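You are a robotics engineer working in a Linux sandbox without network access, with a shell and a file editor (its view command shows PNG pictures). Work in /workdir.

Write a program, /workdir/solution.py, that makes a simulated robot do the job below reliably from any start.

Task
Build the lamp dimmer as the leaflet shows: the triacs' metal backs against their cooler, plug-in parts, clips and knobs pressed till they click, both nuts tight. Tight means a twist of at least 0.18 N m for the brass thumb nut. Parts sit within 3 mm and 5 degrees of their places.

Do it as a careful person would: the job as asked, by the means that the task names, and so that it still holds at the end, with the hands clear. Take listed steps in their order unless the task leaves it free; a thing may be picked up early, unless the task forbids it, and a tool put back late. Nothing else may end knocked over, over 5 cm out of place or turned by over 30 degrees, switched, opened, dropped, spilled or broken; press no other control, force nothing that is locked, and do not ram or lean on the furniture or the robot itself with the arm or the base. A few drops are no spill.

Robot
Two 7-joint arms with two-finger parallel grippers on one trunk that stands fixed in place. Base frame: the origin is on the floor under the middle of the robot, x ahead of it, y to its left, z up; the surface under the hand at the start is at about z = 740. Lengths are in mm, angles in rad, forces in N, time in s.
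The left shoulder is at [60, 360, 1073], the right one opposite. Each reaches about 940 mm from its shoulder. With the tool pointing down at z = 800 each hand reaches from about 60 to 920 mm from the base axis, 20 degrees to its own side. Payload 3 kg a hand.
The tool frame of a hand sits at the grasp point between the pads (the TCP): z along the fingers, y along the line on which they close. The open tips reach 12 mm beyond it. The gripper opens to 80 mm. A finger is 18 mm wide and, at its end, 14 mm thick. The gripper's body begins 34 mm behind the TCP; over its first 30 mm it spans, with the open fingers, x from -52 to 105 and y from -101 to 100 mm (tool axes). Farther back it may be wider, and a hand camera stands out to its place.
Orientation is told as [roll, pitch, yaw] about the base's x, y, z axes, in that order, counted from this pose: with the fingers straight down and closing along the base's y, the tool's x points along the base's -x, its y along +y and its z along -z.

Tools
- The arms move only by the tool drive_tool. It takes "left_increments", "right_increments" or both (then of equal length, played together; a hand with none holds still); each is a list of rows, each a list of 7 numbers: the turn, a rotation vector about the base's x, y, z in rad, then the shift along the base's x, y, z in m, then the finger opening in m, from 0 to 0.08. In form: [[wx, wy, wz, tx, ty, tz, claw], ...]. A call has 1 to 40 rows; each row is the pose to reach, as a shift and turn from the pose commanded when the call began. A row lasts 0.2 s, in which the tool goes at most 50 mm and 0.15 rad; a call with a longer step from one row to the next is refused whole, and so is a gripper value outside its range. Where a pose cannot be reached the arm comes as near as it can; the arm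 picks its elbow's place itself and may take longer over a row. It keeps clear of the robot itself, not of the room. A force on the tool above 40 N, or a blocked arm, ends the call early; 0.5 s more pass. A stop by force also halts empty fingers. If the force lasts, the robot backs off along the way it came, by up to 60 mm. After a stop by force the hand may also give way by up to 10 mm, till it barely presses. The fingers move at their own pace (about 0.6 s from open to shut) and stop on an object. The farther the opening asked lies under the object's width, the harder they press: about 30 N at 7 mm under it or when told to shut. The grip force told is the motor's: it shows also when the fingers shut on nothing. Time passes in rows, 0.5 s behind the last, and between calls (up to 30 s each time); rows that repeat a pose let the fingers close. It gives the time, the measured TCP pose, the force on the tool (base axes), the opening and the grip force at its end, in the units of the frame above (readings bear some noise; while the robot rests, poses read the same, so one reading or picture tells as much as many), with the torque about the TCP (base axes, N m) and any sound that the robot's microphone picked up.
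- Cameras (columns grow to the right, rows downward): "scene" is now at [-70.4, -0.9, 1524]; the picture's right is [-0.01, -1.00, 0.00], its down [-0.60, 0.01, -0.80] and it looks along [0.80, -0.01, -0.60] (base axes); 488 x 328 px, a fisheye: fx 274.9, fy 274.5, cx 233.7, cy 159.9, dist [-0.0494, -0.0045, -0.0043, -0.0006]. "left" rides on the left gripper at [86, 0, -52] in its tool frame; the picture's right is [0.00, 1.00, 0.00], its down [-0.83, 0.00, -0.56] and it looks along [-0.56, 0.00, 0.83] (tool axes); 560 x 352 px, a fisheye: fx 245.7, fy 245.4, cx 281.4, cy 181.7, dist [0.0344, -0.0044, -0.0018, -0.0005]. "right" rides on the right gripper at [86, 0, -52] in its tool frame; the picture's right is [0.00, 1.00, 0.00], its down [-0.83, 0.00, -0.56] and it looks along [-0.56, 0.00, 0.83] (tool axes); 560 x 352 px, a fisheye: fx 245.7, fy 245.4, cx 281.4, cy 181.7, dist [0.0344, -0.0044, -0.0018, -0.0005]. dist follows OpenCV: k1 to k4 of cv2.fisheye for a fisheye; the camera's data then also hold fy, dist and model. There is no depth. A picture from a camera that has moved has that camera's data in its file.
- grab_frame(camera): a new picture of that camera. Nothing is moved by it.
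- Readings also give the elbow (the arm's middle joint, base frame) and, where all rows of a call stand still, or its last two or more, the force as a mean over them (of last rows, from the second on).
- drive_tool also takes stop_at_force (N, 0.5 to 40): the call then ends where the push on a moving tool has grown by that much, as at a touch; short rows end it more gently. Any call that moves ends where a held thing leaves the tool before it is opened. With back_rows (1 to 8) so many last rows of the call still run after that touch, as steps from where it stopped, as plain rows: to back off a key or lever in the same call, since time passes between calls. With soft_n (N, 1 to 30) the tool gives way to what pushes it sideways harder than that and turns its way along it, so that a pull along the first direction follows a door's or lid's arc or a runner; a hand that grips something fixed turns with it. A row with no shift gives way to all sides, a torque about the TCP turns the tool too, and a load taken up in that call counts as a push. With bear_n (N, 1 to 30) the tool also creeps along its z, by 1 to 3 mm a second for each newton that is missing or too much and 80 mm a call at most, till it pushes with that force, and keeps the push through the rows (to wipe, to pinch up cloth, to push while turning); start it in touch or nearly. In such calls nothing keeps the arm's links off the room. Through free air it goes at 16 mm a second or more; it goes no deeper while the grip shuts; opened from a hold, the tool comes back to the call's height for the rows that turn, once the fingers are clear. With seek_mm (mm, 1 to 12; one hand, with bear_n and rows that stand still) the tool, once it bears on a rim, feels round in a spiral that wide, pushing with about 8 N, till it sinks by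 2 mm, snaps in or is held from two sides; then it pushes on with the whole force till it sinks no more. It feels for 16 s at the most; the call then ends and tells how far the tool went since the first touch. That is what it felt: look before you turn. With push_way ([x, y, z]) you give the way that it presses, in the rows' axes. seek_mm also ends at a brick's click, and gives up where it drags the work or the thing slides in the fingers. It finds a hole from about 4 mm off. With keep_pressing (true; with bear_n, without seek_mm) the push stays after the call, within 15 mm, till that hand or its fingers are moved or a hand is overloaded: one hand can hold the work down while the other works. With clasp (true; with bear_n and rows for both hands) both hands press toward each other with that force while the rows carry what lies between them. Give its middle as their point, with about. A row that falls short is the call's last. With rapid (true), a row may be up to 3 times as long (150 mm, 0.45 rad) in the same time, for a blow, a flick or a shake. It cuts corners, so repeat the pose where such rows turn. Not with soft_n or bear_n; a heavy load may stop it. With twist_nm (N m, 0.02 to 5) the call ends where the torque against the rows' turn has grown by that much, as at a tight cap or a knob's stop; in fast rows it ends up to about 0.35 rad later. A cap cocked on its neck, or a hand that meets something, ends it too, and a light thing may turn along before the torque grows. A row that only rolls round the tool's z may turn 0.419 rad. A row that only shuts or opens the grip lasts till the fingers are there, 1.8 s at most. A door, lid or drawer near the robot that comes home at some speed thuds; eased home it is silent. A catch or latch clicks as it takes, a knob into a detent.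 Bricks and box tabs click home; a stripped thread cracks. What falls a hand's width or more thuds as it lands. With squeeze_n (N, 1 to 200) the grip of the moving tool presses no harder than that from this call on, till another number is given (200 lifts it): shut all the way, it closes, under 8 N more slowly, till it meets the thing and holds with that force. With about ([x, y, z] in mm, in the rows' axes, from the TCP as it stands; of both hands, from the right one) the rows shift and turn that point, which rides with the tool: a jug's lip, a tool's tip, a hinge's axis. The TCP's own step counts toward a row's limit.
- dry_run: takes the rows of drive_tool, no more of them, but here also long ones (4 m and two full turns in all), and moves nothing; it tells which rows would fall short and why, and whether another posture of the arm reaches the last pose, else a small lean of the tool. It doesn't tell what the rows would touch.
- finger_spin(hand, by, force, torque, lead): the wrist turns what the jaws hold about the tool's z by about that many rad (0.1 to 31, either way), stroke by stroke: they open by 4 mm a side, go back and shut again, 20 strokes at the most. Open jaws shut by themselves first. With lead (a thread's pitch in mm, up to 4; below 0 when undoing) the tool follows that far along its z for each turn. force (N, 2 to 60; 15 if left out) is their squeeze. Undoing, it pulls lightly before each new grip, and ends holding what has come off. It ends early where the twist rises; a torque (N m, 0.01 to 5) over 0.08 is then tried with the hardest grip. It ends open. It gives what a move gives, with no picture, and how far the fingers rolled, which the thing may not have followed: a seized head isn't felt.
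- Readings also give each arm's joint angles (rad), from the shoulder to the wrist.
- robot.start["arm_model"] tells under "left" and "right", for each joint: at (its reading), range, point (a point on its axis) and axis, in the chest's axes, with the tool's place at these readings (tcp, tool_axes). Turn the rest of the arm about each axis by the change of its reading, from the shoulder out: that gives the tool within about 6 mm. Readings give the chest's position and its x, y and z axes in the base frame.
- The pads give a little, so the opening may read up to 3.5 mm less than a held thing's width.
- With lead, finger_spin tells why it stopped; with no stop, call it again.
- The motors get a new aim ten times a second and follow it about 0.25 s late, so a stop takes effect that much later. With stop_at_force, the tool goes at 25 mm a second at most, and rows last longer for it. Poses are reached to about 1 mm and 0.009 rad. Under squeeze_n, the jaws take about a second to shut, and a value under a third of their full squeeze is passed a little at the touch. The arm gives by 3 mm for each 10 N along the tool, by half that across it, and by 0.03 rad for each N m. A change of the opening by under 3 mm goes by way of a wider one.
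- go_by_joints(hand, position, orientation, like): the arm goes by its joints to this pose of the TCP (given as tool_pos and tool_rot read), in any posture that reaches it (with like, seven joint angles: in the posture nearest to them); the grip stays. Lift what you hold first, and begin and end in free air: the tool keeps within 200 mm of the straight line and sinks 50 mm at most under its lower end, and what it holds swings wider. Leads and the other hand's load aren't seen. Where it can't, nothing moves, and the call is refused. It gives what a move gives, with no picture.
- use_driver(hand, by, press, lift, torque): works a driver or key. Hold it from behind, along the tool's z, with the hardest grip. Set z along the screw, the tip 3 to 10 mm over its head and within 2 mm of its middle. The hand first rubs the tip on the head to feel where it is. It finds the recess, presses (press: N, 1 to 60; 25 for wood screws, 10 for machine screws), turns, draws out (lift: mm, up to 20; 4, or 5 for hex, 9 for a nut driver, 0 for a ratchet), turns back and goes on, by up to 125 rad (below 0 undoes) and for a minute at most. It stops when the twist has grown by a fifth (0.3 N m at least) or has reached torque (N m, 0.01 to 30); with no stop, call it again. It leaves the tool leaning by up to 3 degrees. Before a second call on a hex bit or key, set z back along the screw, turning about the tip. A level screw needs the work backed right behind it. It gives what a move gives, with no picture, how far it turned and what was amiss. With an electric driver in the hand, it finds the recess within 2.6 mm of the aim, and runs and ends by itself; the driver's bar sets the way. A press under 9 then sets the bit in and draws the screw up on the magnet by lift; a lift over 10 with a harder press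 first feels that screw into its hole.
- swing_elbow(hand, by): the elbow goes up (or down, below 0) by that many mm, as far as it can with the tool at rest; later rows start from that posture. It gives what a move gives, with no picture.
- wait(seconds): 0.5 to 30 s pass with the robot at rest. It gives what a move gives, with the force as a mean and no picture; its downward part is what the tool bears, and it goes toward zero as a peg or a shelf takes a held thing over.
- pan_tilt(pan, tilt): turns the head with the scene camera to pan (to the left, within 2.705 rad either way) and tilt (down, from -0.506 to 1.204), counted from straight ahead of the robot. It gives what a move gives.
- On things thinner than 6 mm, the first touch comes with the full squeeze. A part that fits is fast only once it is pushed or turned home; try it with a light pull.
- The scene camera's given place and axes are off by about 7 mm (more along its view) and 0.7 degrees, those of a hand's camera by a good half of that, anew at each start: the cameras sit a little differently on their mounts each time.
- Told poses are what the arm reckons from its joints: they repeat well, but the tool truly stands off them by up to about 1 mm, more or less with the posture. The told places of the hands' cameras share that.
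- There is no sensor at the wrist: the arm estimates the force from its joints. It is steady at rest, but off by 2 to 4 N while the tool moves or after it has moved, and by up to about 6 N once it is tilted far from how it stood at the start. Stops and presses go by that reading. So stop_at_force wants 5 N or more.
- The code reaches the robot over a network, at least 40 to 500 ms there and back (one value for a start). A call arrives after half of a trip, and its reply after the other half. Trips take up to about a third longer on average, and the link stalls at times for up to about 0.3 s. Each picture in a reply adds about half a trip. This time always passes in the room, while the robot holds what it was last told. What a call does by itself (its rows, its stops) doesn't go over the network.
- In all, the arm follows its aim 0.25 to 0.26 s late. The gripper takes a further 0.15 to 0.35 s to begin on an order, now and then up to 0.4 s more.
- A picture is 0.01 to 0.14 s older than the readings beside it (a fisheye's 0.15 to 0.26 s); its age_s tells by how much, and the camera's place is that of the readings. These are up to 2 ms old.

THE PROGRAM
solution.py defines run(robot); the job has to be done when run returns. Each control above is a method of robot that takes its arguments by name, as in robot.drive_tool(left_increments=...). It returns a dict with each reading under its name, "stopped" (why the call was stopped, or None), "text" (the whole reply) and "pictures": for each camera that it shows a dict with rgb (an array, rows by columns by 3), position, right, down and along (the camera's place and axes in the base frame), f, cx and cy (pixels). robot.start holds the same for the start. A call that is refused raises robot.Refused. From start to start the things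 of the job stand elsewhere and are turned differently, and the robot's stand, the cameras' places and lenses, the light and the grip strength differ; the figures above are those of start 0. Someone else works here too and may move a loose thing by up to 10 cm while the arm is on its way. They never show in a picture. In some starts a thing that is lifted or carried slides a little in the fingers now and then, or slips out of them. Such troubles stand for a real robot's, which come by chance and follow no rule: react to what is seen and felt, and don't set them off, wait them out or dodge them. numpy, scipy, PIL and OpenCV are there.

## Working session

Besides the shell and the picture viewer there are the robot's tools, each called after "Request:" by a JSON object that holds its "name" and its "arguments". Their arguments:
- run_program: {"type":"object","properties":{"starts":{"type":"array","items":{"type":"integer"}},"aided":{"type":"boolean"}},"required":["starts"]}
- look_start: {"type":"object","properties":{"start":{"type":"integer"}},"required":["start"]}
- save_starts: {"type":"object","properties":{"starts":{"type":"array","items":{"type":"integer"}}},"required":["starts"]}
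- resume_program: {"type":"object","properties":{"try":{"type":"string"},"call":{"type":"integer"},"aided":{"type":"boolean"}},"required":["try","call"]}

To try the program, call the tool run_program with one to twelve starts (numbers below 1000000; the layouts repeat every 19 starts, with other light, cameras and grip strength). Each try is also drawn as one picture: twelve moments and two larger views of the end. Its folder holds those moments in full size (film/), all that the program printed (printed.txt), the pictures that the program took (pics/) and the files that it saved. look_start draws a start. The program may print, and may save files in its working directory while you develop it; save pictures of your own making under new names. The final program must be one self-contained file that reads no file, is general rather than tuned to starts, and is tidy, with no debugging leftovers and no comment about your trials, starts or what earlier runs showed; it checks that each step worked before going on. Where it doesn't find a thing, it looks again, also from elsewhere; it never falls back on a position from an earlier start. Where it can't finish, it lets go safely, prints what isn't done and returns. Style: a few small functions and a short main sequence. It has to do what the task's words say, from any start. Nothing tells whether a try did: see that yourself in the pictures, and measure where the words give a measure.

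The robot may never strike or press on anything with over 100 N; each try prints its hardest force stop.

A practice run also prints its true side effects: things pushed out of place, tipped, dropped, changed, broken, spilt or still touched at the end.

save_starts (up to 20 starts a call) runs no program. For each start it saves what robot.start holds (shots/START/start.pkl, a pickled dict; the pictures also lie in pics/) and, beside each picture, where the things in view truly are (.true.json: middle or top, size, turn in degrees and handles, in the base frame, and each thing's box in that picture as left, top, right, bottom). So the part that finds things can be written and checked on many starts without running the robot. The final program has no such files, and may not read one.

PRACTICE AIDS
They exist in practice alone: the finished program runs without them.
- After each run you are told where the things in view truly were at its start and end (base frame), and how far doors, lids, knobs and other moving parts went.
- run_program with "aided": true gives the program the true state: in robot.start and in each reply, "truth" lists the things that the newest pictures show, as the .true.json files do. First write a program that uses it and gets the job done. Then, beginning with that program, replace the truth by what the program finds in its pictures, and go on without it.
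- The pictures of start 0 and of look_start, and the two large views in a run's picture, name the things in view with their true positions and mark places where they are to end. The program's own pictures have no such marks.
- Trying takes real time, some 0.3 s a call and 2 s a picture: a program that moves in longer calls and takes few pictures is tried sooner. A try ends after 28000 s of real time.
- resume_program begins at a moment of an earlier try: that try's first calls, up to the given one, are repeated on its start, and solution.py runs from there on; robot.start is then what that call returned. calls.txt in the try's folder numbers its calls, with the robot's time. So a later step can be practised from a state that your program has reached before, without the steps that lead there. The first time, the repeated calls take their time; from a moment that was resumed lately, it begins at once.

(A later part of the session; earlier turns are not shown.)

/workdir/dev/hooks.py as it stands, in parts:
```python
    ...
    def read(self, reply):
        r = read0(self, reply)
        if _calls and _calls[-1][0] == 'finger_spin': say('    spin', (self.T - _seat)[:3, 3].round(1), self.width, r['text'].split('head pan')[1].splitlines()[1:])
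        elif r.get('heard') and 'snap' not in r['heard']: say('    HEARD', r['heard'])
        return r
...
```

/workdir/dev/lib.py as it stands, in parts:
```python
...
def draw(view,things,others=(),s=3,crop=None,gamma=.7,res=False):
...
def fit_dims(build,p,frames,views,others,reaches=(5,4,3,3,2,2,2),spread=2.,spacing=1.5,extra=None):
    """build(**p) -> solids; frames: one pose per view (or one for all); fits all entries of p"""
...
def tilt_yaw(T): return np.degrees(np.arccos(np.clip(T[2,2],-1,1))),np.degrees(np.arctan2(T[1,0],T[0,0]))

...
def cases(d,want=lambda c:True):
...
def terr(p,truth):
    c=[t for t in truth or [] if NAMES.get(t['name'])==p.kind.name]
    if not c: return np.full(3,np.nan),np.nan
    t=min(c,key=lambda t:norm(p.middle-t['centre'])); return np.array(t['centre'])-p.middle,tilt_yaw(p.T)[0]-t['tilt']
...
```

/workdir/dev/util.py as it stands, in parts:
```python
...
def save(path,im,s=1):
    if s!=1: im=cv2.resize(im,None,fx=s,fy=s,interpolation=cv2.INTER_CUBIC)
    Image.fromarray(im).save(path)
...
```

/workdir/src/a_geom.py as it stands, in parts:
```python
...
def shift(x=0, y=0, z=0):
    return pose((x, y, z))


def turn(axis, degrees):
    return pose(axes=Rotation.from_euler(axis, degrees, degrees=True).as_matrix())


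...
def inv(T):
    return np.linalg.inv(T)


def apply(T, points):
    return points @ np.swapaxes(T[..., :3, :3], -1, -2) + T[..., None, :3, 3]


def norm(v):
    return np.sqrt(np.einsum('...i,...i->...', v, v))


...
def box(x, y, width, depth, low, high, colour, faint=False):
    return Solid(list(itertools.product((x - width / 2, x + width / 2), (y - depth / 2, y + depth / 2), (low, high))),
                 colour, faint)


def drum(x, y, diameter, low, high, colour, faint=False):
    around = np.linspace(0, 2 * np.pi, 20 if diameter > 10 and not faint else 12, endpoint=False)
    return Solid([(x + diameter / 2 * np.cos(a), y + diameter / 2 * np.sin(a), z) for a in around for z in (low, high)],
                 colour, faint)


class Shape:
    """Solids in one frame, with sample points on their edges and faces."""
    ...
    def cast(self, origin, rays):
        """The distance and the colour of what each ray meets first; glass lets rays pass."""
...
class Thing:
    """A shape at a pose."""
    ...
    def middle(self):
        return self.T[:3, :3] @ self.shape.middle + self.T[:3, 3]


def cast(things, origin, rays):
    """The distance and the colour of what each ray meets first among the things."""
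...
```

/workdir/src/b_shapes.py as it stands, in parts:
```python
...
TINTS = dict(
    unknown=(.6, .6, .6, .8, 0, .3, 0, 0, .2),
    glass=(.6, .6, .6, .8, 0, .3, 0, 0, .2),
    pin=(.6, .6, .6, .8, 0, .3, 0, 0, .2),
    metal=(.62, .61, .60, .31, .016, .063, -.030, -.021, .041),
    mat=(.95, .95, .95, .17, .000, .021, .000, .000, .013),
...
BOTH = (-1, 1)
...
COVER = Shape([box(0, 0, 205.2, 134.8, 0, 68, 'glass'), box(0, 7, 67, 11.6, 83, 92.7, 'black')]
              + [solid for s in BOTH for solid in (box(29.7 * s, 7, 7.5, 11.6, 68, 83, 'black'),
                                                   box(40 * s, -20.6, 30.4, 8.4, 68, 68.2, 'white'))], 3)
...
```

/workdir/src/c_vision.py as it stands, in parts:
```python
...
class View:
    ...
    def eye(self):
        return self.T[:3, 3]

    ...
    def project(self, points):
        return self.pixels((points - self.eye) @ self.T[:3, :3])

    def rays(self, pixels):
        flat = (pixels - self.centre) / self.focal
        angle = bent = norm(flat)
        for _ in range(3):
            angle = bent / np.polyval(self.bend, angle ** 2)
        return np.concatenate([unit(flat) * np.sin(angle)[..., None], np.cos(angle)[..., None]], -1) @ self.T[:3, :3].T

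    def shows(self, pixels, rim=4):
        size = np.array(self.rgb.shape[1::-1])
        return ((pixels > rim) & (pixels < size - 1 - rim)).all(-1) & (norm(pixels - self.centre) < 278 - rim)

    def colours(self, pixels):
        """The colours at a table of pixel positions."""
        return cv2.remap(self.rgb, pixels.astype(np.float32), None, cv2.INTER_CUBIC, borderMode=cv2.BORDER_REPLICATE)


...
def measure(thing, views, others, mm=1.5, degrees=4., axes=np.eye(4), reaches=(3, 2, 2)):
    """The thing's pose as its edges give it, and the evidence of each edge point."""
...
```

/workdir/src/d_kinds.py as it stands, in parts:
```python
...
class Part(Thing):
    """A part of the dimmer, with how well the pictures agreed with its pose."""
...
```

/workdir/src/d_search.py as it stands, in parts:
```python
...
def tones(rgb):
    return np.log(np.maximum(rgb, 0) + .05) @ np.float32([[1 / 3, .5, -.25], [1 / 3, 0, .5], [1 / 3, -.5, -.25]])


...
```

View /tmp/o.png

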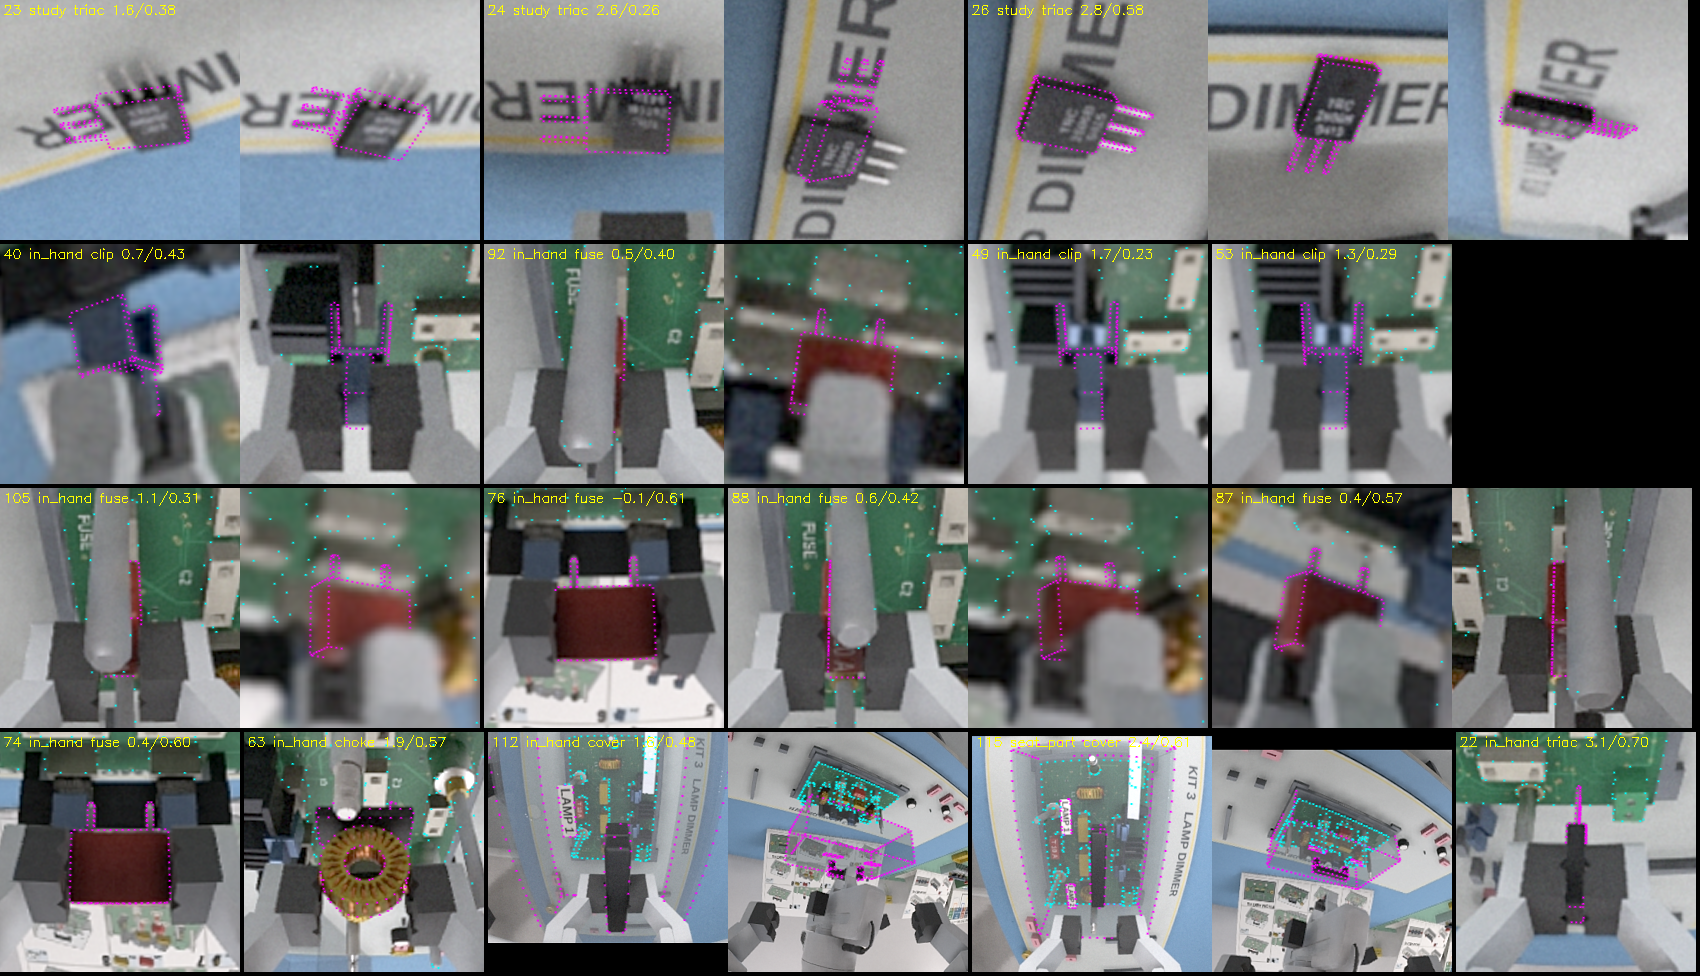

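```bash
cd /workdir; export OMP_NUM_THREADS=1 OPENBLAS_NUM_THREADS=1; df -h . | tail -1; du -sh runs rep; cat > /tmp/t4.py <<'E'
import re,glob,collections,numpy as np
S=collections.defaultdict(list)
for f in glob.glob('/workdir/runs/013_*/log.txt'):
    for l in open(f):
        m=re.search(r'\d+ (\w+) (\w+) (-?[\d.]+)/([\d.]+).* true \[(.*)\] tilt (\d+)/(\d+)',l)
        if m and not('start12' in f and int(l[1:l.index(']')])>1060):
            e=np.array(eval(m[5])); 
            if np.linalg.norm(e)<4: S[m[2],m[1]].append((float(m[3]),float(m[4]),*e,abs(int(m[6])-int(m[7]))))
for k in sorted(S):
    a=np.array(S[k]); print('%-6s %-9s n%3d col %s edge %s  err mean %s sd %s tilt %s'%(*k,len(a),np.percentile(a[:,0],[0,50]).round(1),np.percentile(a[:,1],[0,10,50]).round(2),a[:,2:5].mean(0).round(1),a[:,2:5].std(0).round(1),np.percentile(a[:,5],[50,100])))
E
python3 /tmp/t4.py
cat > /tmp/t5.py <<'E'
exec(open('/workdir/dev/lib.py').read())
import collections
D=collections.defaultdict(list)
for s in (0,3,7,9,12,16):
  for c in cases('runs/013_start%d'%s,lambda c:c['what'] in('track','study') and c['n']<150):
    p=Part(c['part'].kind,c['result'])
    if not norm(terr(p,c['truth'])[0])<2.5: continue
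    for v in c['views']:
        pts,col,_=p.shape.skin; W=apply(p.T,pts); px=v.project(W); ok=v.shows(px)
        good=ok.copy()
        for d in ((0,0),(2,0),(-2,0),(0,2),(0,-2)):
            dep,cl=cast([p]+c['things']+v.hands,v.eye,v.rays(px+d)); good&=(cl==col)&(np.abs(dep-norm(W-v.eye))<4)
        if good.sum()>3:
            rgb=v.colours(px[good][None])[0]
            for k in np.unique(col[good]):
                r=rgb[col[good]==k]; D[list(TINTS)[k],p.kind.name].append(r[np.random.randint(0,len(r),12)])
for k in sorted(D):
    r=np.vstack(D[k]); t=tones(r); m=np.median(t,0); keep=np.ones(len(t),bool)
    for _ in range(3):
        C=np.cov(t[keep].T); m=t[keep].mean(0); d=((t-m)@np.linalg.inv(C)*(t-m)).sum(1); keep=d<12
    L=np.linalg.cholesky(C); M=np.array([[1/3,.5,-.25],[1/3,0,.5],[1/3,-.5,-.25]])
    print(k,len(r),(np.exp(m@np.linalg.inv(M))-.05).round(2),' '.join('%.3f'%x for x in L[[0,1,1,2,2,2],[0,0,1,0,1,2]]),'| old',TINTS[k[0]])
E
python3 /tmp/t5.py
```

```text
/dev/vda        252G  4.2G   77G   6% /
2.7G	runs
80M	rep
board  grasp     n 18 col [1.7 2. ] edge [0.61 0.64 0.7 ]  err mean [-0.1 -0.4  0. ] sd [0.6 0.5 0.5] tilt [0. 0.]
board  in_hand   n 19 col [0.9 1.2] edge [0.58 0.6  0.61]  err mean [ 0.1 -0.6  0.1] sd [0.5 0.4 0.5] tilt [0. 0.]
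board  seat_part n  6 col [1.8 2.2] edge [0.62 0.62 0.67]  err mean [ 0.4  0.  -0.3] sd [0.2 0.3 0.3] tilt [0. 0.]
board  study     n  9 col [2.  2.2] edge [0.6  0.62 0.69]  err mean [-0.2 -0.6 -0.2] sd [0.3 0.6 0.6] tilt [0. 0.]
capac  grasp     n 70 col [2.2 3.3] edge [0.43 0.51 0.65]  err mean [ 0.1 -0.4 -0.3] sd [0.5 0.7 0.6] tilt [1. 7.]
capac  in_hand   n 41 col [1.5 2.8] edge [0.36 0.42 0.52]  err mean [ 0.  -0.2 -0.3] sd [0.7 0.7 0.6] tilt [1. 4.]
capac  seat_part n  6 col [2.4 3.2] edge [0.41 0.47 0.6 ]  err mean [-0.6 -0.4 -0.2] sd [0.6 0.5 0.5] tilt [0.5 2. ]
capac  study     n 30 col [3.2 3.5] edge [0.53 0.55 0.62]  err mean [ 0.  -0.  -0.3] sd [0.3 0.5 0.4] tilt [0. 3.]
choke  grasp     n 55 col [1.8 2.9] edge [0.31 0.43 0.58]  err mean [-0.   0.1  0.4] sd [0.6 0.7 0.8] tilt [2. 9.]
choke  in_hand   n 44 col [1.4 2.3] edge [0.36 0.41 0.5 ]  err mean [-0.1  0.2  0.5] sd [0.5 1.2 1. ] tilt [1. 8.]
choke  seat_part n 10 col [1.8 2.3] edge [0.44 0.47 0.52]  err mean [-0.3  0.1  0.6] sd [0.6 0.5 0.6] tilt [1. 2.]
choke  study     n 21 col [0.7 2.9] edge [0.25 0.44 0.53]  err mean [ 0.  -0.   0.1] sd [0.8 0.4 0.4] tilt [1. 8.]
clip   grasp     n 26 col [2.2 3. ] edge [0.28 0.37 0.49]  err mean [-0.3 -0.5 -0. ] sd [0.5 0.7 0.5] tilt [2. 4.]
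clip   in_hand   n 36 col [0.6 1.6] edge [0.23 0.4  0.48]  err mean [-0.1 -0.1  0. ] sd [0.7 0.7 0.7] tilt [1. 5.]
clip   seat_part n 10 col [1.8 2.3] edge [0.49 0.49 0.53]  err mean [-0.   0.2  0.2] sd [0.6 0.4 0.4] tilt [1. 2.]
clip   study     n 13 col [2.4 2.9] edge [0.41 0.46 0.55]  err mean [-0.4 -0.7  0.1] sd [0.3 0.6 0.6] tilt [1. 2.]
coole  grasp     n 20 col [1.7 2.8] edge [0.39 0.48 0.63]  err mean [ 0.  -0.2 -0.4] sd [0.9 0.5 0.3] tilt [1. 8.]
coole  in_hand   n 19 col [1.3 2.8] edge [0.53 0.57 0.62]  err mean [ 0.3 -0.1 -0. ] sd [0.4 0.6 0.6] tilt [0. 2.]
coole  seat_part n  5 col [2.4 2.5] edge [0.58 0.58 0.6 ]  err mean [-0.3  0.1  0. ] sd [0.6 0.4 0.2] tilt [0. 1.]
coole  study     n  6 col [2.7 3. ] edge [0.4  0.46 0.55]  err mean [ 0.1 -0.4 -0.2] sd [1.1 0.4 0.4] tilt [ 0. 13.]
cover  grasp     n  8 col [1.7 2. ] edge [0.48 0.49 0.52]  err mean [-0.4 -0.4  0.4] sd [0.6 0.6 0.3] tilt [2. 2.]
cover  in_hand   n 14 col [1.6 1.8] edge [0.4  0.44 0.45]  err mean [1.4 0.9 1.3] sd [0.8 0.9 0.5] tilt [1. 2.]
cover  seat_part n  4 col [2.  2.3] edge [0.48 0.51 0.6 ]  err mean [ 0.8 -0.2  0.2] sd [0.4 0.2 0.2] tilt [2. 2.]
cover  study     n  4 col [1.3 1.5] edge [0.49 0.5  0.52]  err mean [-0.6 -0.2  0.5] sd [0.8 0.4 0.3] tilt [1. 1.]
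fuse   grasp     n 52 col [0.9 2.9] edge [0.51 0.55 0.68]  err mean [-0.2 -0.5  0.2] sd [0.6 0.7 0.7] tilt [2. 6.]
fuse   in_hand   n 38 col [-0.1  1.4] edge [0.31 0.42 0.54]  err mean [-0.1 -0.  -0.1] sd [0.7 0.9 0.6] tilt [1. 5.]
fuse   seat_part n  4 col [1.9 2. ] edge [0.55 0.56 0.6 ]  err mean [-0.2 -0.1 -0.4] sd [0.6 0.4 0.4] tilt [0. 1.]
fuse   study     n 20 col [2.1 2.9] edge [0.48 0.51 0.61]  err mean [-0.1 -0.1  0.2] sd [0.3 0.5 0.3] tilt [1.5 4. ]
knob   grasp     n 14 col [2.8 3. ] edge [0.68 0.7  0.76]  err mean [ 0.   0.1 -0.8] sd [0.2 0.3 0.4] tilt [1. 2.]
knob   in_hand   n 20 col [1.3 2.2] edge [0.48 0.53 0.63]  err mean [-0.1 -0.  -0.3] sd [0.9 0.9 0.5] tilt [0.5 2. ]
knob   seat_part n  6 col [2.4 2.7] edge [0.71 0.72 0.74]  err mean [-0.6 -0.1 -0.4] sd [0.8 0.6 0.3] tilt [1. 2.]
knob   study     n  7 col [2.9 3. ] edge [0.67 0.68 0.71]  err mean [-0.  -0.1 -0.8] sd [0.3 0.2 0.3] tilt [1. 2.]
nut    grasp     n 26 col [2.7 3.2] edge [0.5  0.55 0.64]  err mean [-0.3 -0.   0.3] sd [0.5 0.5 0.5] tilt [1. 3.]
nut    in_hand   n 33 col [3.  3.3] edge [0.46 0.47 0.54]  err mean [-0.5 -0.4  0. ] sd [0.8 0.6 0.4] tilt [1. 3.]
nut    seat_part n  3 col [3.3 3.6] edge [0.65 0.65 0.65]  err mean [-0.3 -0.4 -0.3] sd [0.2 0.7 0. ] tilt [2. 5.]
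nut    study     n 22 col [2.9 3.3] edge [0.54 0.56 0.6 ]  err mean [-0.5 -0.1  0.2] sd [0.3 0.3 0.6] tilt [1. 2.]
triac  grasp     n 24 col [2.6 4.1] edge [0.66 0.75 0.82]  err mean [-0.2 -0.8 -0. ] sd [0.4 0.7 0.6] tilt [1. 4.]
triac  in_hand   n 35 col [1.4 2.4] edge [0.53 0.56 0.64]  err mean [ 0.3 -0.4  0.1] sd [0.5 0.6 0.6] tilt [1. 5.]
triac  seat_part n 11 col [2.8 3.2] edge [0.62 0.63 0.73]  err mean [ 0.5 -0.2  0.2] sd [0.7 0.4 0.9] tilt [1. 2.]
triac  study     n 26 col [1.  2.6] edge [0.52 0.59 0.68]  err mean [-0.3 -0.6 -0.5] sd [0.4 0.4 0.6] tilt [1. 5.]
('black', 'choke') 1836 [0.12 0.12 0.12] 0.413 -0.013 0.035 -0.005 0.001 0.018 | old (0.18, 0.19, 0.19, 0.4, -0.0, 0.048, -0.003, 0.003, 0.021)
('black', 'cooler') 876 [0.07 0.08 0.08] 0.438 -0.004 0.042 -0.001 -0.005 0.027 | old (0.18, 0.19, 0.19, 0.4, -0.0, 0.048, -0.003, 0.003, 0.021)
('black', 'cover') 444 [0.17 0.17 0.18] 0.375 -0.007 0.027 -0.002 -0.001 0.011 | old (0.18, 0.19, 0.19, 0.4, -0.0, 0.048, -0.003, 0.003, 0.021)
('black', 'knob') 192 [0.11 0.11 0.11] 0.319 0.001 0.033 0.001 -0.005 0.022 | old (0.18, 0.19, 0.19, 0.4, -0.0, 0.048, -0.003, 0.003, 0.021)
('blue', 'clip') 1560 [0.25 0.31 0.41] 0.452 0.009 0.026 -0.001 -0.001 0.010 | old (0.34, 0.41, 0.54, 0.39, 0.005, 0.05, -0.001, 0.002, 0.016)
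('brass', 'board') 708 [0.5  0.5  0.42] 0.420 0.083 0.123 0.012 0.024 0.017 | old (1.02, 0.84, 0.45, 0.42, -0.001, 0.094, -0.006, 0.01, 0.019)
('brass', 'nut') 756 [0.69 0.56 0.29] 0.225 -0.000 0.047 -0.003 0.007 0.009 | old (1.02, 0.84, 0.45, 0.42, -0.001, 0.094, -0.006, 0.01, 0.019)
('coil', 'choke') 1920 [0.58 0.42 0.15] 0.427 -0.094 0.110 -0.013 0.032 0.047 | old (0.79, 0.62, 0.24, 0.32, -0.075, 0.107, -0.017, 0.033, 0.031)
('dark', 'nut') 636 [0.06 0.04 0.01] 0.308 0.140 0.164 0.037 -0.019 0.060 | old (0.12, 0.13, 0.13, 0.45, -0.119, 0.259, -0.01, 0.032, 0.045)
('green', 'board') 960 [0.2  0.39 0.27] 0.394 0.036 0.043 -0.064 -0.043 0.023 | old (0.28, 0.52, 0.37, 0.26, 0.017, 0.041, -0.027, -0.032, 0.033)
('metal', 'board') 960 [0.38 0.43 0.38] 0.563 0.030 0.062 -0.082 -0.016 0.041 | old (0.62, 0.61, 0.6, 0.31, 0.016, 0.063, -0.03, -0.021, 0.041)
('metal', 'triac') 168 [0.58 0.53 0.52] 0.108 0.007 0.024 -0.005 -0.013 0.008 | old (0.62, 0.61, 0.6, 0.31, 0.016, 0.063, -0.03, -0.021, 0.041)
('pin', 'capacitor') 924 [0.71 0.68 0.65] 0.465 -0.052 0.054 -0.014 0.013 0.008 | old (0.6, 0.6, 0.6, 0.8, 0, 0.3, 0, 0, 0.2)
('pin', 'choke') 384 [0.62 0.62 0.62] 0.500 -0.008 0.017 -0.002 0.002 0.005 | old (0.6, 0.6, 0.6, 0.8, 0, 0.3, 0, 0, 0.2)
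('pin', 'cooler') 180 [0.64 0.62 0.62] 0.363 -0.011 0.020 -0.003 0.000 0.005 | old (0.6, 0.6, 0.6, 0.8, 0, 0.3, 0, 0, 0.2)
('pin', 'fuse') 612 [0.71 0.68 0.68] 0.376 -0.022 0.024 0.004 -0.009 0.009 | old (0.6, 0.6, 0.6, 0.8, 0, 0.3, 0, 0, 0.2)
('red', 'fuse') 1920 [0.61 0.24 0.21] 0.442 -0.057 0.115 0.015 -0.041 0.015 | old (0.95, 0.36, 0.34, 0.23, -0.02, 0.078, 0.006, -0.021, 0.02)
('slate', 'triac') 1812 [0.15 0.15 0.15] 0.406 -0.010 0.041 -0.004 -0.007 0.021 | old (0.28, 0.26, 0.27, 0.36, -0.006, 0.066, 0.005, -0.02, 0.026)
('unknown', 'choke') 1764 [0.33 0.19 0.09] 0.606 -0.170 0.246 0.007 0.027 0.063 | old (0.6, 0.6, 0.6, 0.8, 0, 0.3, 0, 0, 0.2)
('white', 'board') 960 [0.53 0.51 0.46] 0.549 -0.014 0.012 -0.013 -0.001 0.010 | old (1.17, 1.14, 1.12, 0.26, -0.015, 0.024, -0.006, 0.003, 0.013)
('white', 'cover') 324 [0.94 0.92 0.91] 0.276 -0.002 0.005 -0.001 0.000 0.003 | old (1.17, 1.14, 1.12, 0.26, -0.015, 0.024, -0.006, 0.003, 0.013)
('white', 'knob') 144 [0.79 0.77 0.76] 0.314 -0.005 0.006 -0.000 0.000 0.004 | old (1.17, 1.14, 1.12, 0.26, -0.015, 0.024, -0.006, 0.003, 0.013)
('yellow', 'capacitor') 2592 [0.65 0.53 0.19] 0.428 -0.053 0.124 -0.021 0.051 0.008 | old (0.89, 0.76, 0.33, 0.41, -0.096, 0.14, -0.038, 0.055, 0.017)
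```

```bash
cd /workdir; export OMP_NUM_THREADS=1 OPENBLAS_NUM_THREADS=1; cat > /tmp/t6.py <<'E'
exec(open('/workdir/dev/lib.py').read())
C=[c for s in (3,9,12,16) for c in cases('runs/013_start%d'%s,lambda c:c['kind']=='cover' and c['what'] in('track','study'))]
def build(W,D,H,z0,hl,hy,hw,h0,h1,lx,lw,ax,ay,aw,ad,az):
    return [box(0,0,W,D,z0,H,'glass'),box(0,hy,hl,hw,h0,h1,'black')]+[q for s in BOTH for q in (box(lx*s,hy,lw,hw,H,h0,'black'),box(ax*s,ay,aw,ad,az,az+.2,'white'))]
p=dict(W=205.2,D=134.8,H=68,z0=0,hl=67,hy=7,hw=11.6,h0=83,h1=92.7,lx=29.7,lw=7.5,ax=40,ay=-20.6,aw=30.4,ad=8.4,az=68)
use=[c for c in C if c['caller'] in('study','grasp','seat_part')]
for it in range(3):
    sh=Shape(build(**p),3); V=[];F=[]
    for c in use:
        t=[t for t in c['truth'] if 'cover' in t['name']][0]
        T=shift(*c['result'][:2,3],t['centre'][2]-46.3)@turn('z',tilt_yaw(c['result'])[1])
        T,e=measure(Thing(sh,T),c['views'],c['things'],(2,2,.4),(.1,.1,2),reaches=(6,4,3,2,2)); c['T']=T
        if it==2: print(c['caller'],len(c['views']),(np.array(t['centre'])-apply(T,sh.middle[None])[0]).round(1),e.mean().round(2))
        V+=c['views'];F+=[T]*len(c['views'])
    p=fit_dims(build,p,F,V,[],reaches=(4,3,2),spacing=3)
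ims=[draw(v,[Thing(sh,c['T'])],s=1.5) for c in use[:4] for v in c['views']][:4]
Image.fromarray(np.vstack([np.hstack(ims[:2]),np.hstack(ims[2:4])])).save('/tmp/o.png')
E
python3 /tmp/t6.py
```

```text
{'W': 204.99, 'D': 134.16, 'H': 68.09, 'z0': -0.47, 'hl': 66.81, 'hy': 6.36, 'hw': 11.18, 'h0': 82.82, 'h1': 92.78, 'lx': 29.98, 'lw': 7.19, 'ax': 39.94, 'ay': -20.55, 'aw': 30.09, 'ad': 8.25, 'az': 67.72} ev 0.53 n 10288
{'W': 205.0, 'D': 133.22, 'H': 67.81, 'z0': -0.09, 'hl': 66.98, 'hy': 6.35, 'hw': 11.49, 'h0': 82.87, 'h1': 92.52, 'lx': 30.0, 'lw': 7.07, 'ax': 39.89, 'ay': -20.59, 'aw': 30.06, 'ad': 8.2, 'az': 67.66} ev 0.56 n 10282
study 2 [-1.1 -0.6  0.4] 0.53
grasp 1 [-1.2 -0.9  0.5] 0.5
grasp 1 [-1.2 -0.8  0.5] 0.5
seat_part 2 [1.3 0.1 0.5] 0.41
study 2 [-1.3 -0.2  0.3] 0.55
grasp 1 [-1.3 -0.9  0.5] 0.5
grasp 1 [-1.  -0.9  0.3] 0.51
seat_part 2 [ 1.3 -0.5  0.5] 0.58
study 2 [-1.8 -1.2 -0.5] 0.57
grasp 1 [-1.6 -0.8  0.4] 0.51
grasp 1 [-1.5 -0.6  0.3] 0.54
seat_part 2 [ 1.8 -0.3  0.7] 0.55
study 2 [1.2 0.3 0.4] 0.56
grasp 1 [1.3 1.  0.4] 0.5
grasp 1 [1.2 0.5 0.3] 0.45
seat_part 2 [ 1.7 -0.2  0.5] 0.58
{'W': 205.15, 'D': 132.77, 'H': 67.58, 'z0': 0.22, 'hl': 67.0, 'hy': 6.32, 'hw': 11.52, 'h0': 82.8, 'h1': 92.42, 'lx': 29.99, 'lw': 7.0, 'ax': 39.88, 'ay': -20.65, 'aw': 30.07, 'ad': 8.18, 'az': 67.66} ev 0.58 n 10324
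```

View /tmp/o.png

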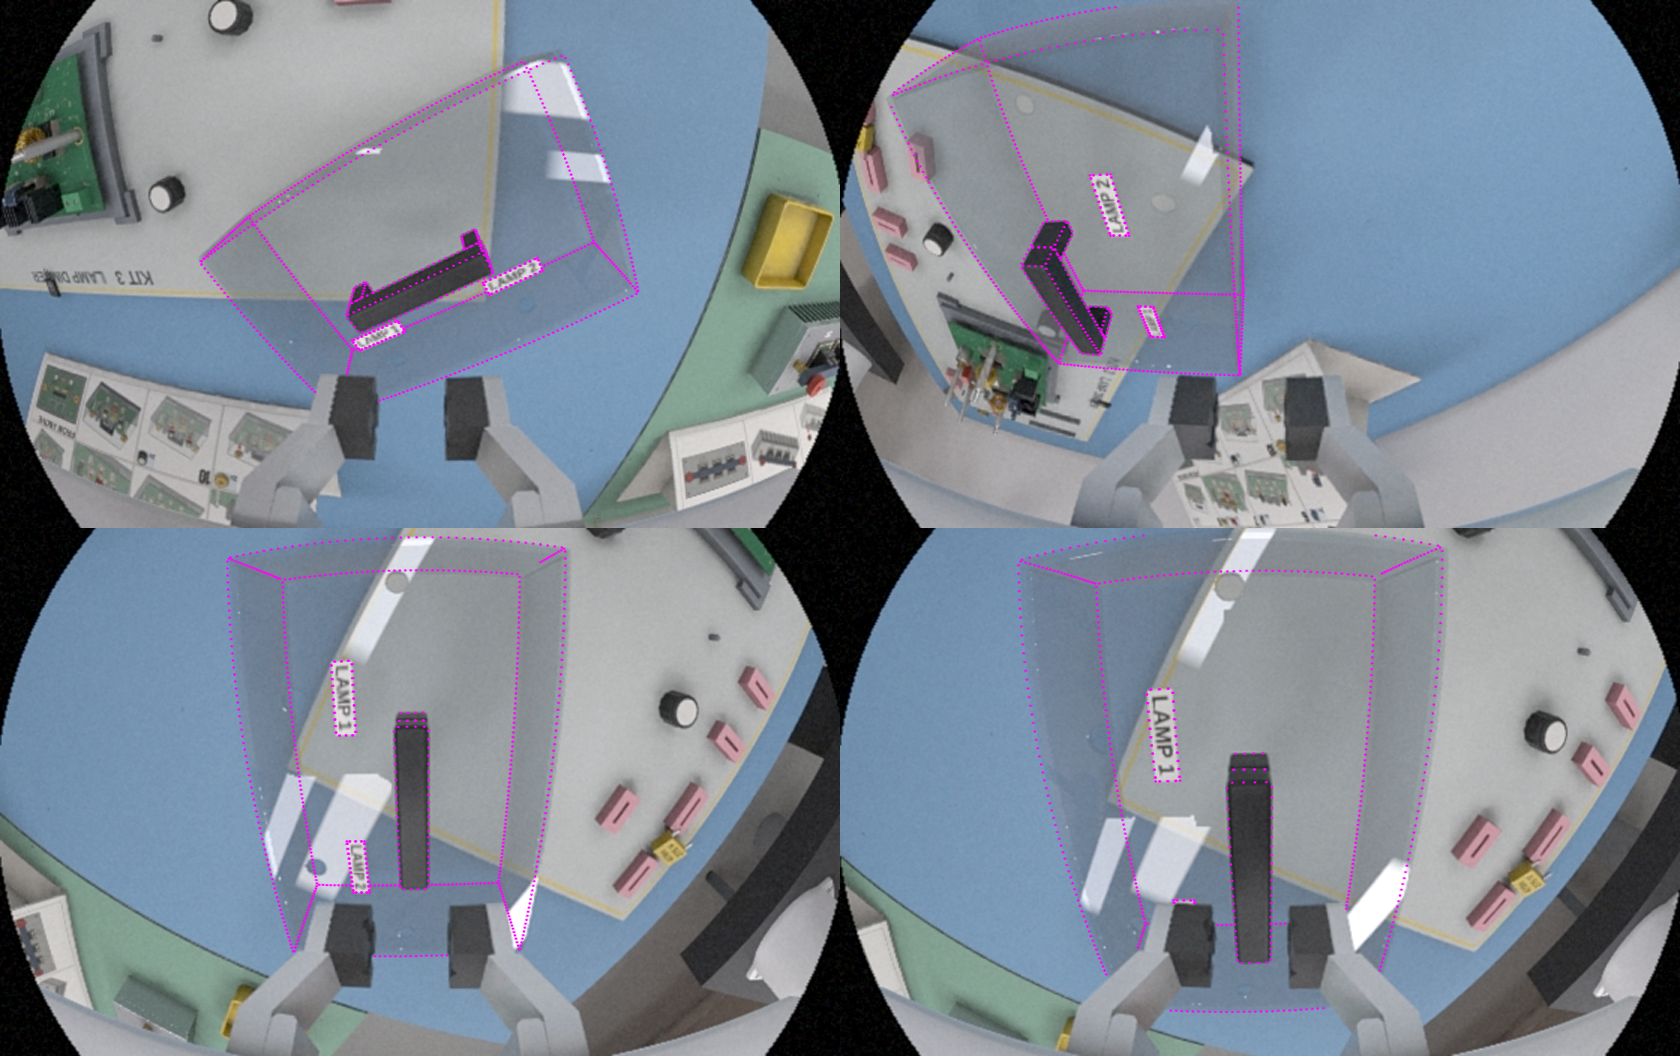

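```bash
cd /workdir; export OMP_NUM_THREADS=1 OPENBLAS_NUM_THREADS=1; cat > /tmp/t6.py <<'E'
exec(open('/workdir/dev/lib.py').read())
C=[c for s in (3,9,12,16) for c in cases('runs/013_start%d'%s,lambda c:c['kind']=='cover' and c['what'] in('track','study'))]
def build(glass,holes=0,hy=5,ay=-22):
    return [box(0,0,W,D,0,H,'glass') for W,D,H in glass]+[box(0,hy,67,11.7,83,92.7,'black')]+[q for s in BOTH for q in [box(30*s,hy,7,11.7,68,83,'black'),box(40*s,ay,30,8.2,67.7,67.9,'white')]+[drum(85*s,0,holes,67.8,68,'glass'),drum(40*s,-43,holes+1,67.8,68,'glass')][:2*(holes>0)]]
for name,S in dict(old=COVER.solids,outer=build([(206,136,68)]),mid=build([(204,134,67.5)]),inner=build([(202,132,66)]),both=build([(206,136,68),(202,132,66)]),holes=build([(206,136,68)],8),midholes=build([(205,135,67.8)],8),both5=build([(206,136,68),(201,131,65.5)])).items():
    sh=Shape(S,3); E={}
    for c in C:
        t=[t for t in c['truth'] if 'cover' in t['name']][0]; a=c['args'] or (1.5,4.,np.eye(4))
        T,e=measure(Thing(sh,c['result']),c['views'],c['things'],a[0],np.divide(a[1],2),a[2],(14,10,7,5,3,2,2))
        E.setdefault(c['caller'],[]).append([*((np.array(t['centre'])-apply(T,sh.middle[None])[0])@T[:3,:3]),tilt_yaw(T)[0]-t['tilt'],e.mean()])
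    print(name); 
    for k,v in E.items(): print('   ',k,np.mean(v,0),np.std(v,0))
E
python3 /tmp/t6.py
```

```text
Traceback (most recent call last):
  File "/tmp/t6.py", line 5, in <module>
    for name,S in dict(old=COVER.solids,outer=build([(206,136,68)]),mid=build([(204,134,67.5)]),inner=build([(202,132,66)]),both=build([(206,136,68),(202,132,66)]),holes=build([(206,136,68)],8),midholes=build([(205,135,67.8)],8),both5=build([(206,136,68),(201,131,65.5)])).items():
                                              ~~~~~^^^^^^^^^^^^^^^^
  File "/tmp/t6.py", line 4, in build
    return [box(0,0,W,D,0,H,'glass') for W,D,H in glass]+[box(0,hy,67,11.7,83,92.7,'black')]+[q for s in BOTH for q in [box(30*s,hy,7,11.7,68,83,'black'),box(40*s,ay,30,8.2,67.7,67.9,'white')]+[drum(85*s,0,holes,67.8,68,'glass'),drum(40*s,-43,holes+1,67.8,68,'glass')][:2*(holes>0)]]
                                                                                                                                                                                                  ~~~~^^^^^^^^^^^^^^^^^^^^^^^^^^^^^^
  File "/workdir/src/a_geom.py", line 124, in drum
    return Solid([(x + diameter / 2 * np.cos(a), y + diameter / 2 * np.sin(a), z) for a in around for z in (low, high)],
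  File "/workdir/src/a_geom.py", line 93, in __init__
    hull = ConvexHull(self.corners)
  File "scipy/spatial/_qhull.pyx", line 2492, in scipy.spatial._qhull.ConvexHull.__init__
  File "scipy/spatial/_qhull.pyx", line 356, in scipy.spatial._qhull._Qhull.__init__
scipy.spatial._qhull.QhullError: QH6013 qhull input error: input is less than 3-dimensional since all points have the same x coordinate  -85

While executing:  | qhull i Qt
Options selected for Qhull 2020.2.r 2020/08/31:
  run-id 759752061  incidence  Qtriangulate  _pre-merge  _zero-centrum
  _max-width 0.2  Error-roundoff 1.2e-13  _one-merge 8.3e-13
  _near-inside 4.1e-12  Visible-distance 2.4e-13  U-max-coplanar 2.4e-13
  Width-outside 4.7e-13  _wide-facet 1.4e-12  _maxoutside 9.4e-13
```

```bash
cd /workdir; export OMP_NUM_THREADS=1 OPENBLAS_NUM_THREADS=1; sed -i "s/drum(85\*s,0,holes,/drum(85*s,0,max(holes,1),/" /tmp/t6.py; python3 /tmp/t6.py
```

```text
old
    study [-0.01  1.03  0.45  0.82  0.52] [0.42 0.15 0.34 0.32 0.02]
    grasp [-0.47  0.89  0.41  1.72  0.53] [0.29 0.26 0.4  0.29 0.02]
    in_hand [-0.89  1.36  1.28 -0.12  0.47] [0.97 0.77 0.55 1.17 0.03]
    seat_part [0.2  0.61 0.04 2.32 0.58] [0.22 0.2  0.08 0.09 0.05]
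outer
    study [0.08 0.09 0.65 0.41 0.55] [0.3  0.47 0.42 0.23 0.03]
    grasp [-0.68  0.26  1.25  0.14  0.59] [0.17 0.17 0.19 0.08 0.03]
    in_hand [-1.16  0.38  1.49  0.39  0.46] [1.02 0.69 0.7  0.91 0.03]
    seat_part [-0.05  0.16  0.86  0.52  0.57] [0.38 0.46 0.38 0.46 0.09]
mid
    study [-0.29  0.5  -0.46  0.37  0.53] [0.53 0.51 0.5  0.04 0.03]
    grasp [-0.05  0.17 -0.36  0.38  0.51] [0.34 0.38 0.41 0.25 0.03]
    in_hand [-0.88  0.23  1.04  0.05  0.49] [0.78 0.65 0.51 0.98 0.03]
    seat_part [ 0.16 -0.03 -0.39  0.68  0.54] [0.25 0.61 1.28 0.37 0.04]
inner
    study [-0.16  0.15 -0.34  1.06  0.46] [1.22 0.9  0.81 0.54 0.02]
    grasp [-0.4  -0.05 -0.29  1.17  0.48] [1.1  0.51 1.7  0.46 0.02]
    in_hand [-0.81  0.17  1.34  0.15  0.5 ] [0.62 0.45 0.47 0.58 0.05]
    seat_part [-0.3  -0.46 -0.78  2.24  0.5 ] [0.48 1.3  1.43 0.55 0.01]
both
    study [0.06 0.09 0.64 0.38 0.45] [0.4  0.51 0.41 0.24 0.02]
    grasp [-0.87  0.24  1.31  0.13  0.45] [0.2  0.15 0.23 0.03 0.03]
    in_hand [-1.01  0.2   1.49  0.09  0.41] [0.76 0.5  0.42 0.52 0.04]
    seat_part [-0.   -0.3  -0.16  1.36  0.45] [0.13 0.74 1.03 0.59 0.04]
holes
    study [0.09 0.08 0.68 0.36 0.53] [0.3  0.45 0.41 0.17 0.02]
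    grasp [-0.66  0.25  1.27  0.14  0.56] [0.17 0.16 0.18 0.08 0.03]
    in_hand [-1.    0.39  1.39  0.44  0.43] [0.9  0.69 0.68 1.06 0.03]
    seat_part [-0.02  0.16  0.85  0.51  0.56] [0.31 0.48 0.4  0.43 0.08]
midholes
    study [-0.13  0.27  0.15  0.2   0.54] [0.41 0.35 0.36 0.11 0.01]
    grasp [-0.35  0.15  0.36  0.18  0.51] [0.17 0.16 0.15 0.1  0.02]
    in_hand [-0.91  0.29  1.2   0.23  0.45] [0.93 0.64 0.6  0.91 0.03]
    seat_part [0.21 0.05 0.27 0.35 0.54] [0.26 0.44 0.56 0.49 0.06]
both5
    study [ 0.06 -0.01  0.61  0.23  0.46] [0.43 0.41 0.54 0.11 0.02]
    grasp [-0.8   0.28  1.33  0.14  0.48] [0.16 0.14 0.22 0.07 0.02]
    in_hand [-0.57  0.1   1.32 -0.    0.44] [0.54 0.48 0.27 0.33 0.04]
    seat_part [-0.02 -0.22 -0.01  0.99  0.48] [0.18 0.8  1.5  0.85 0.05]
```

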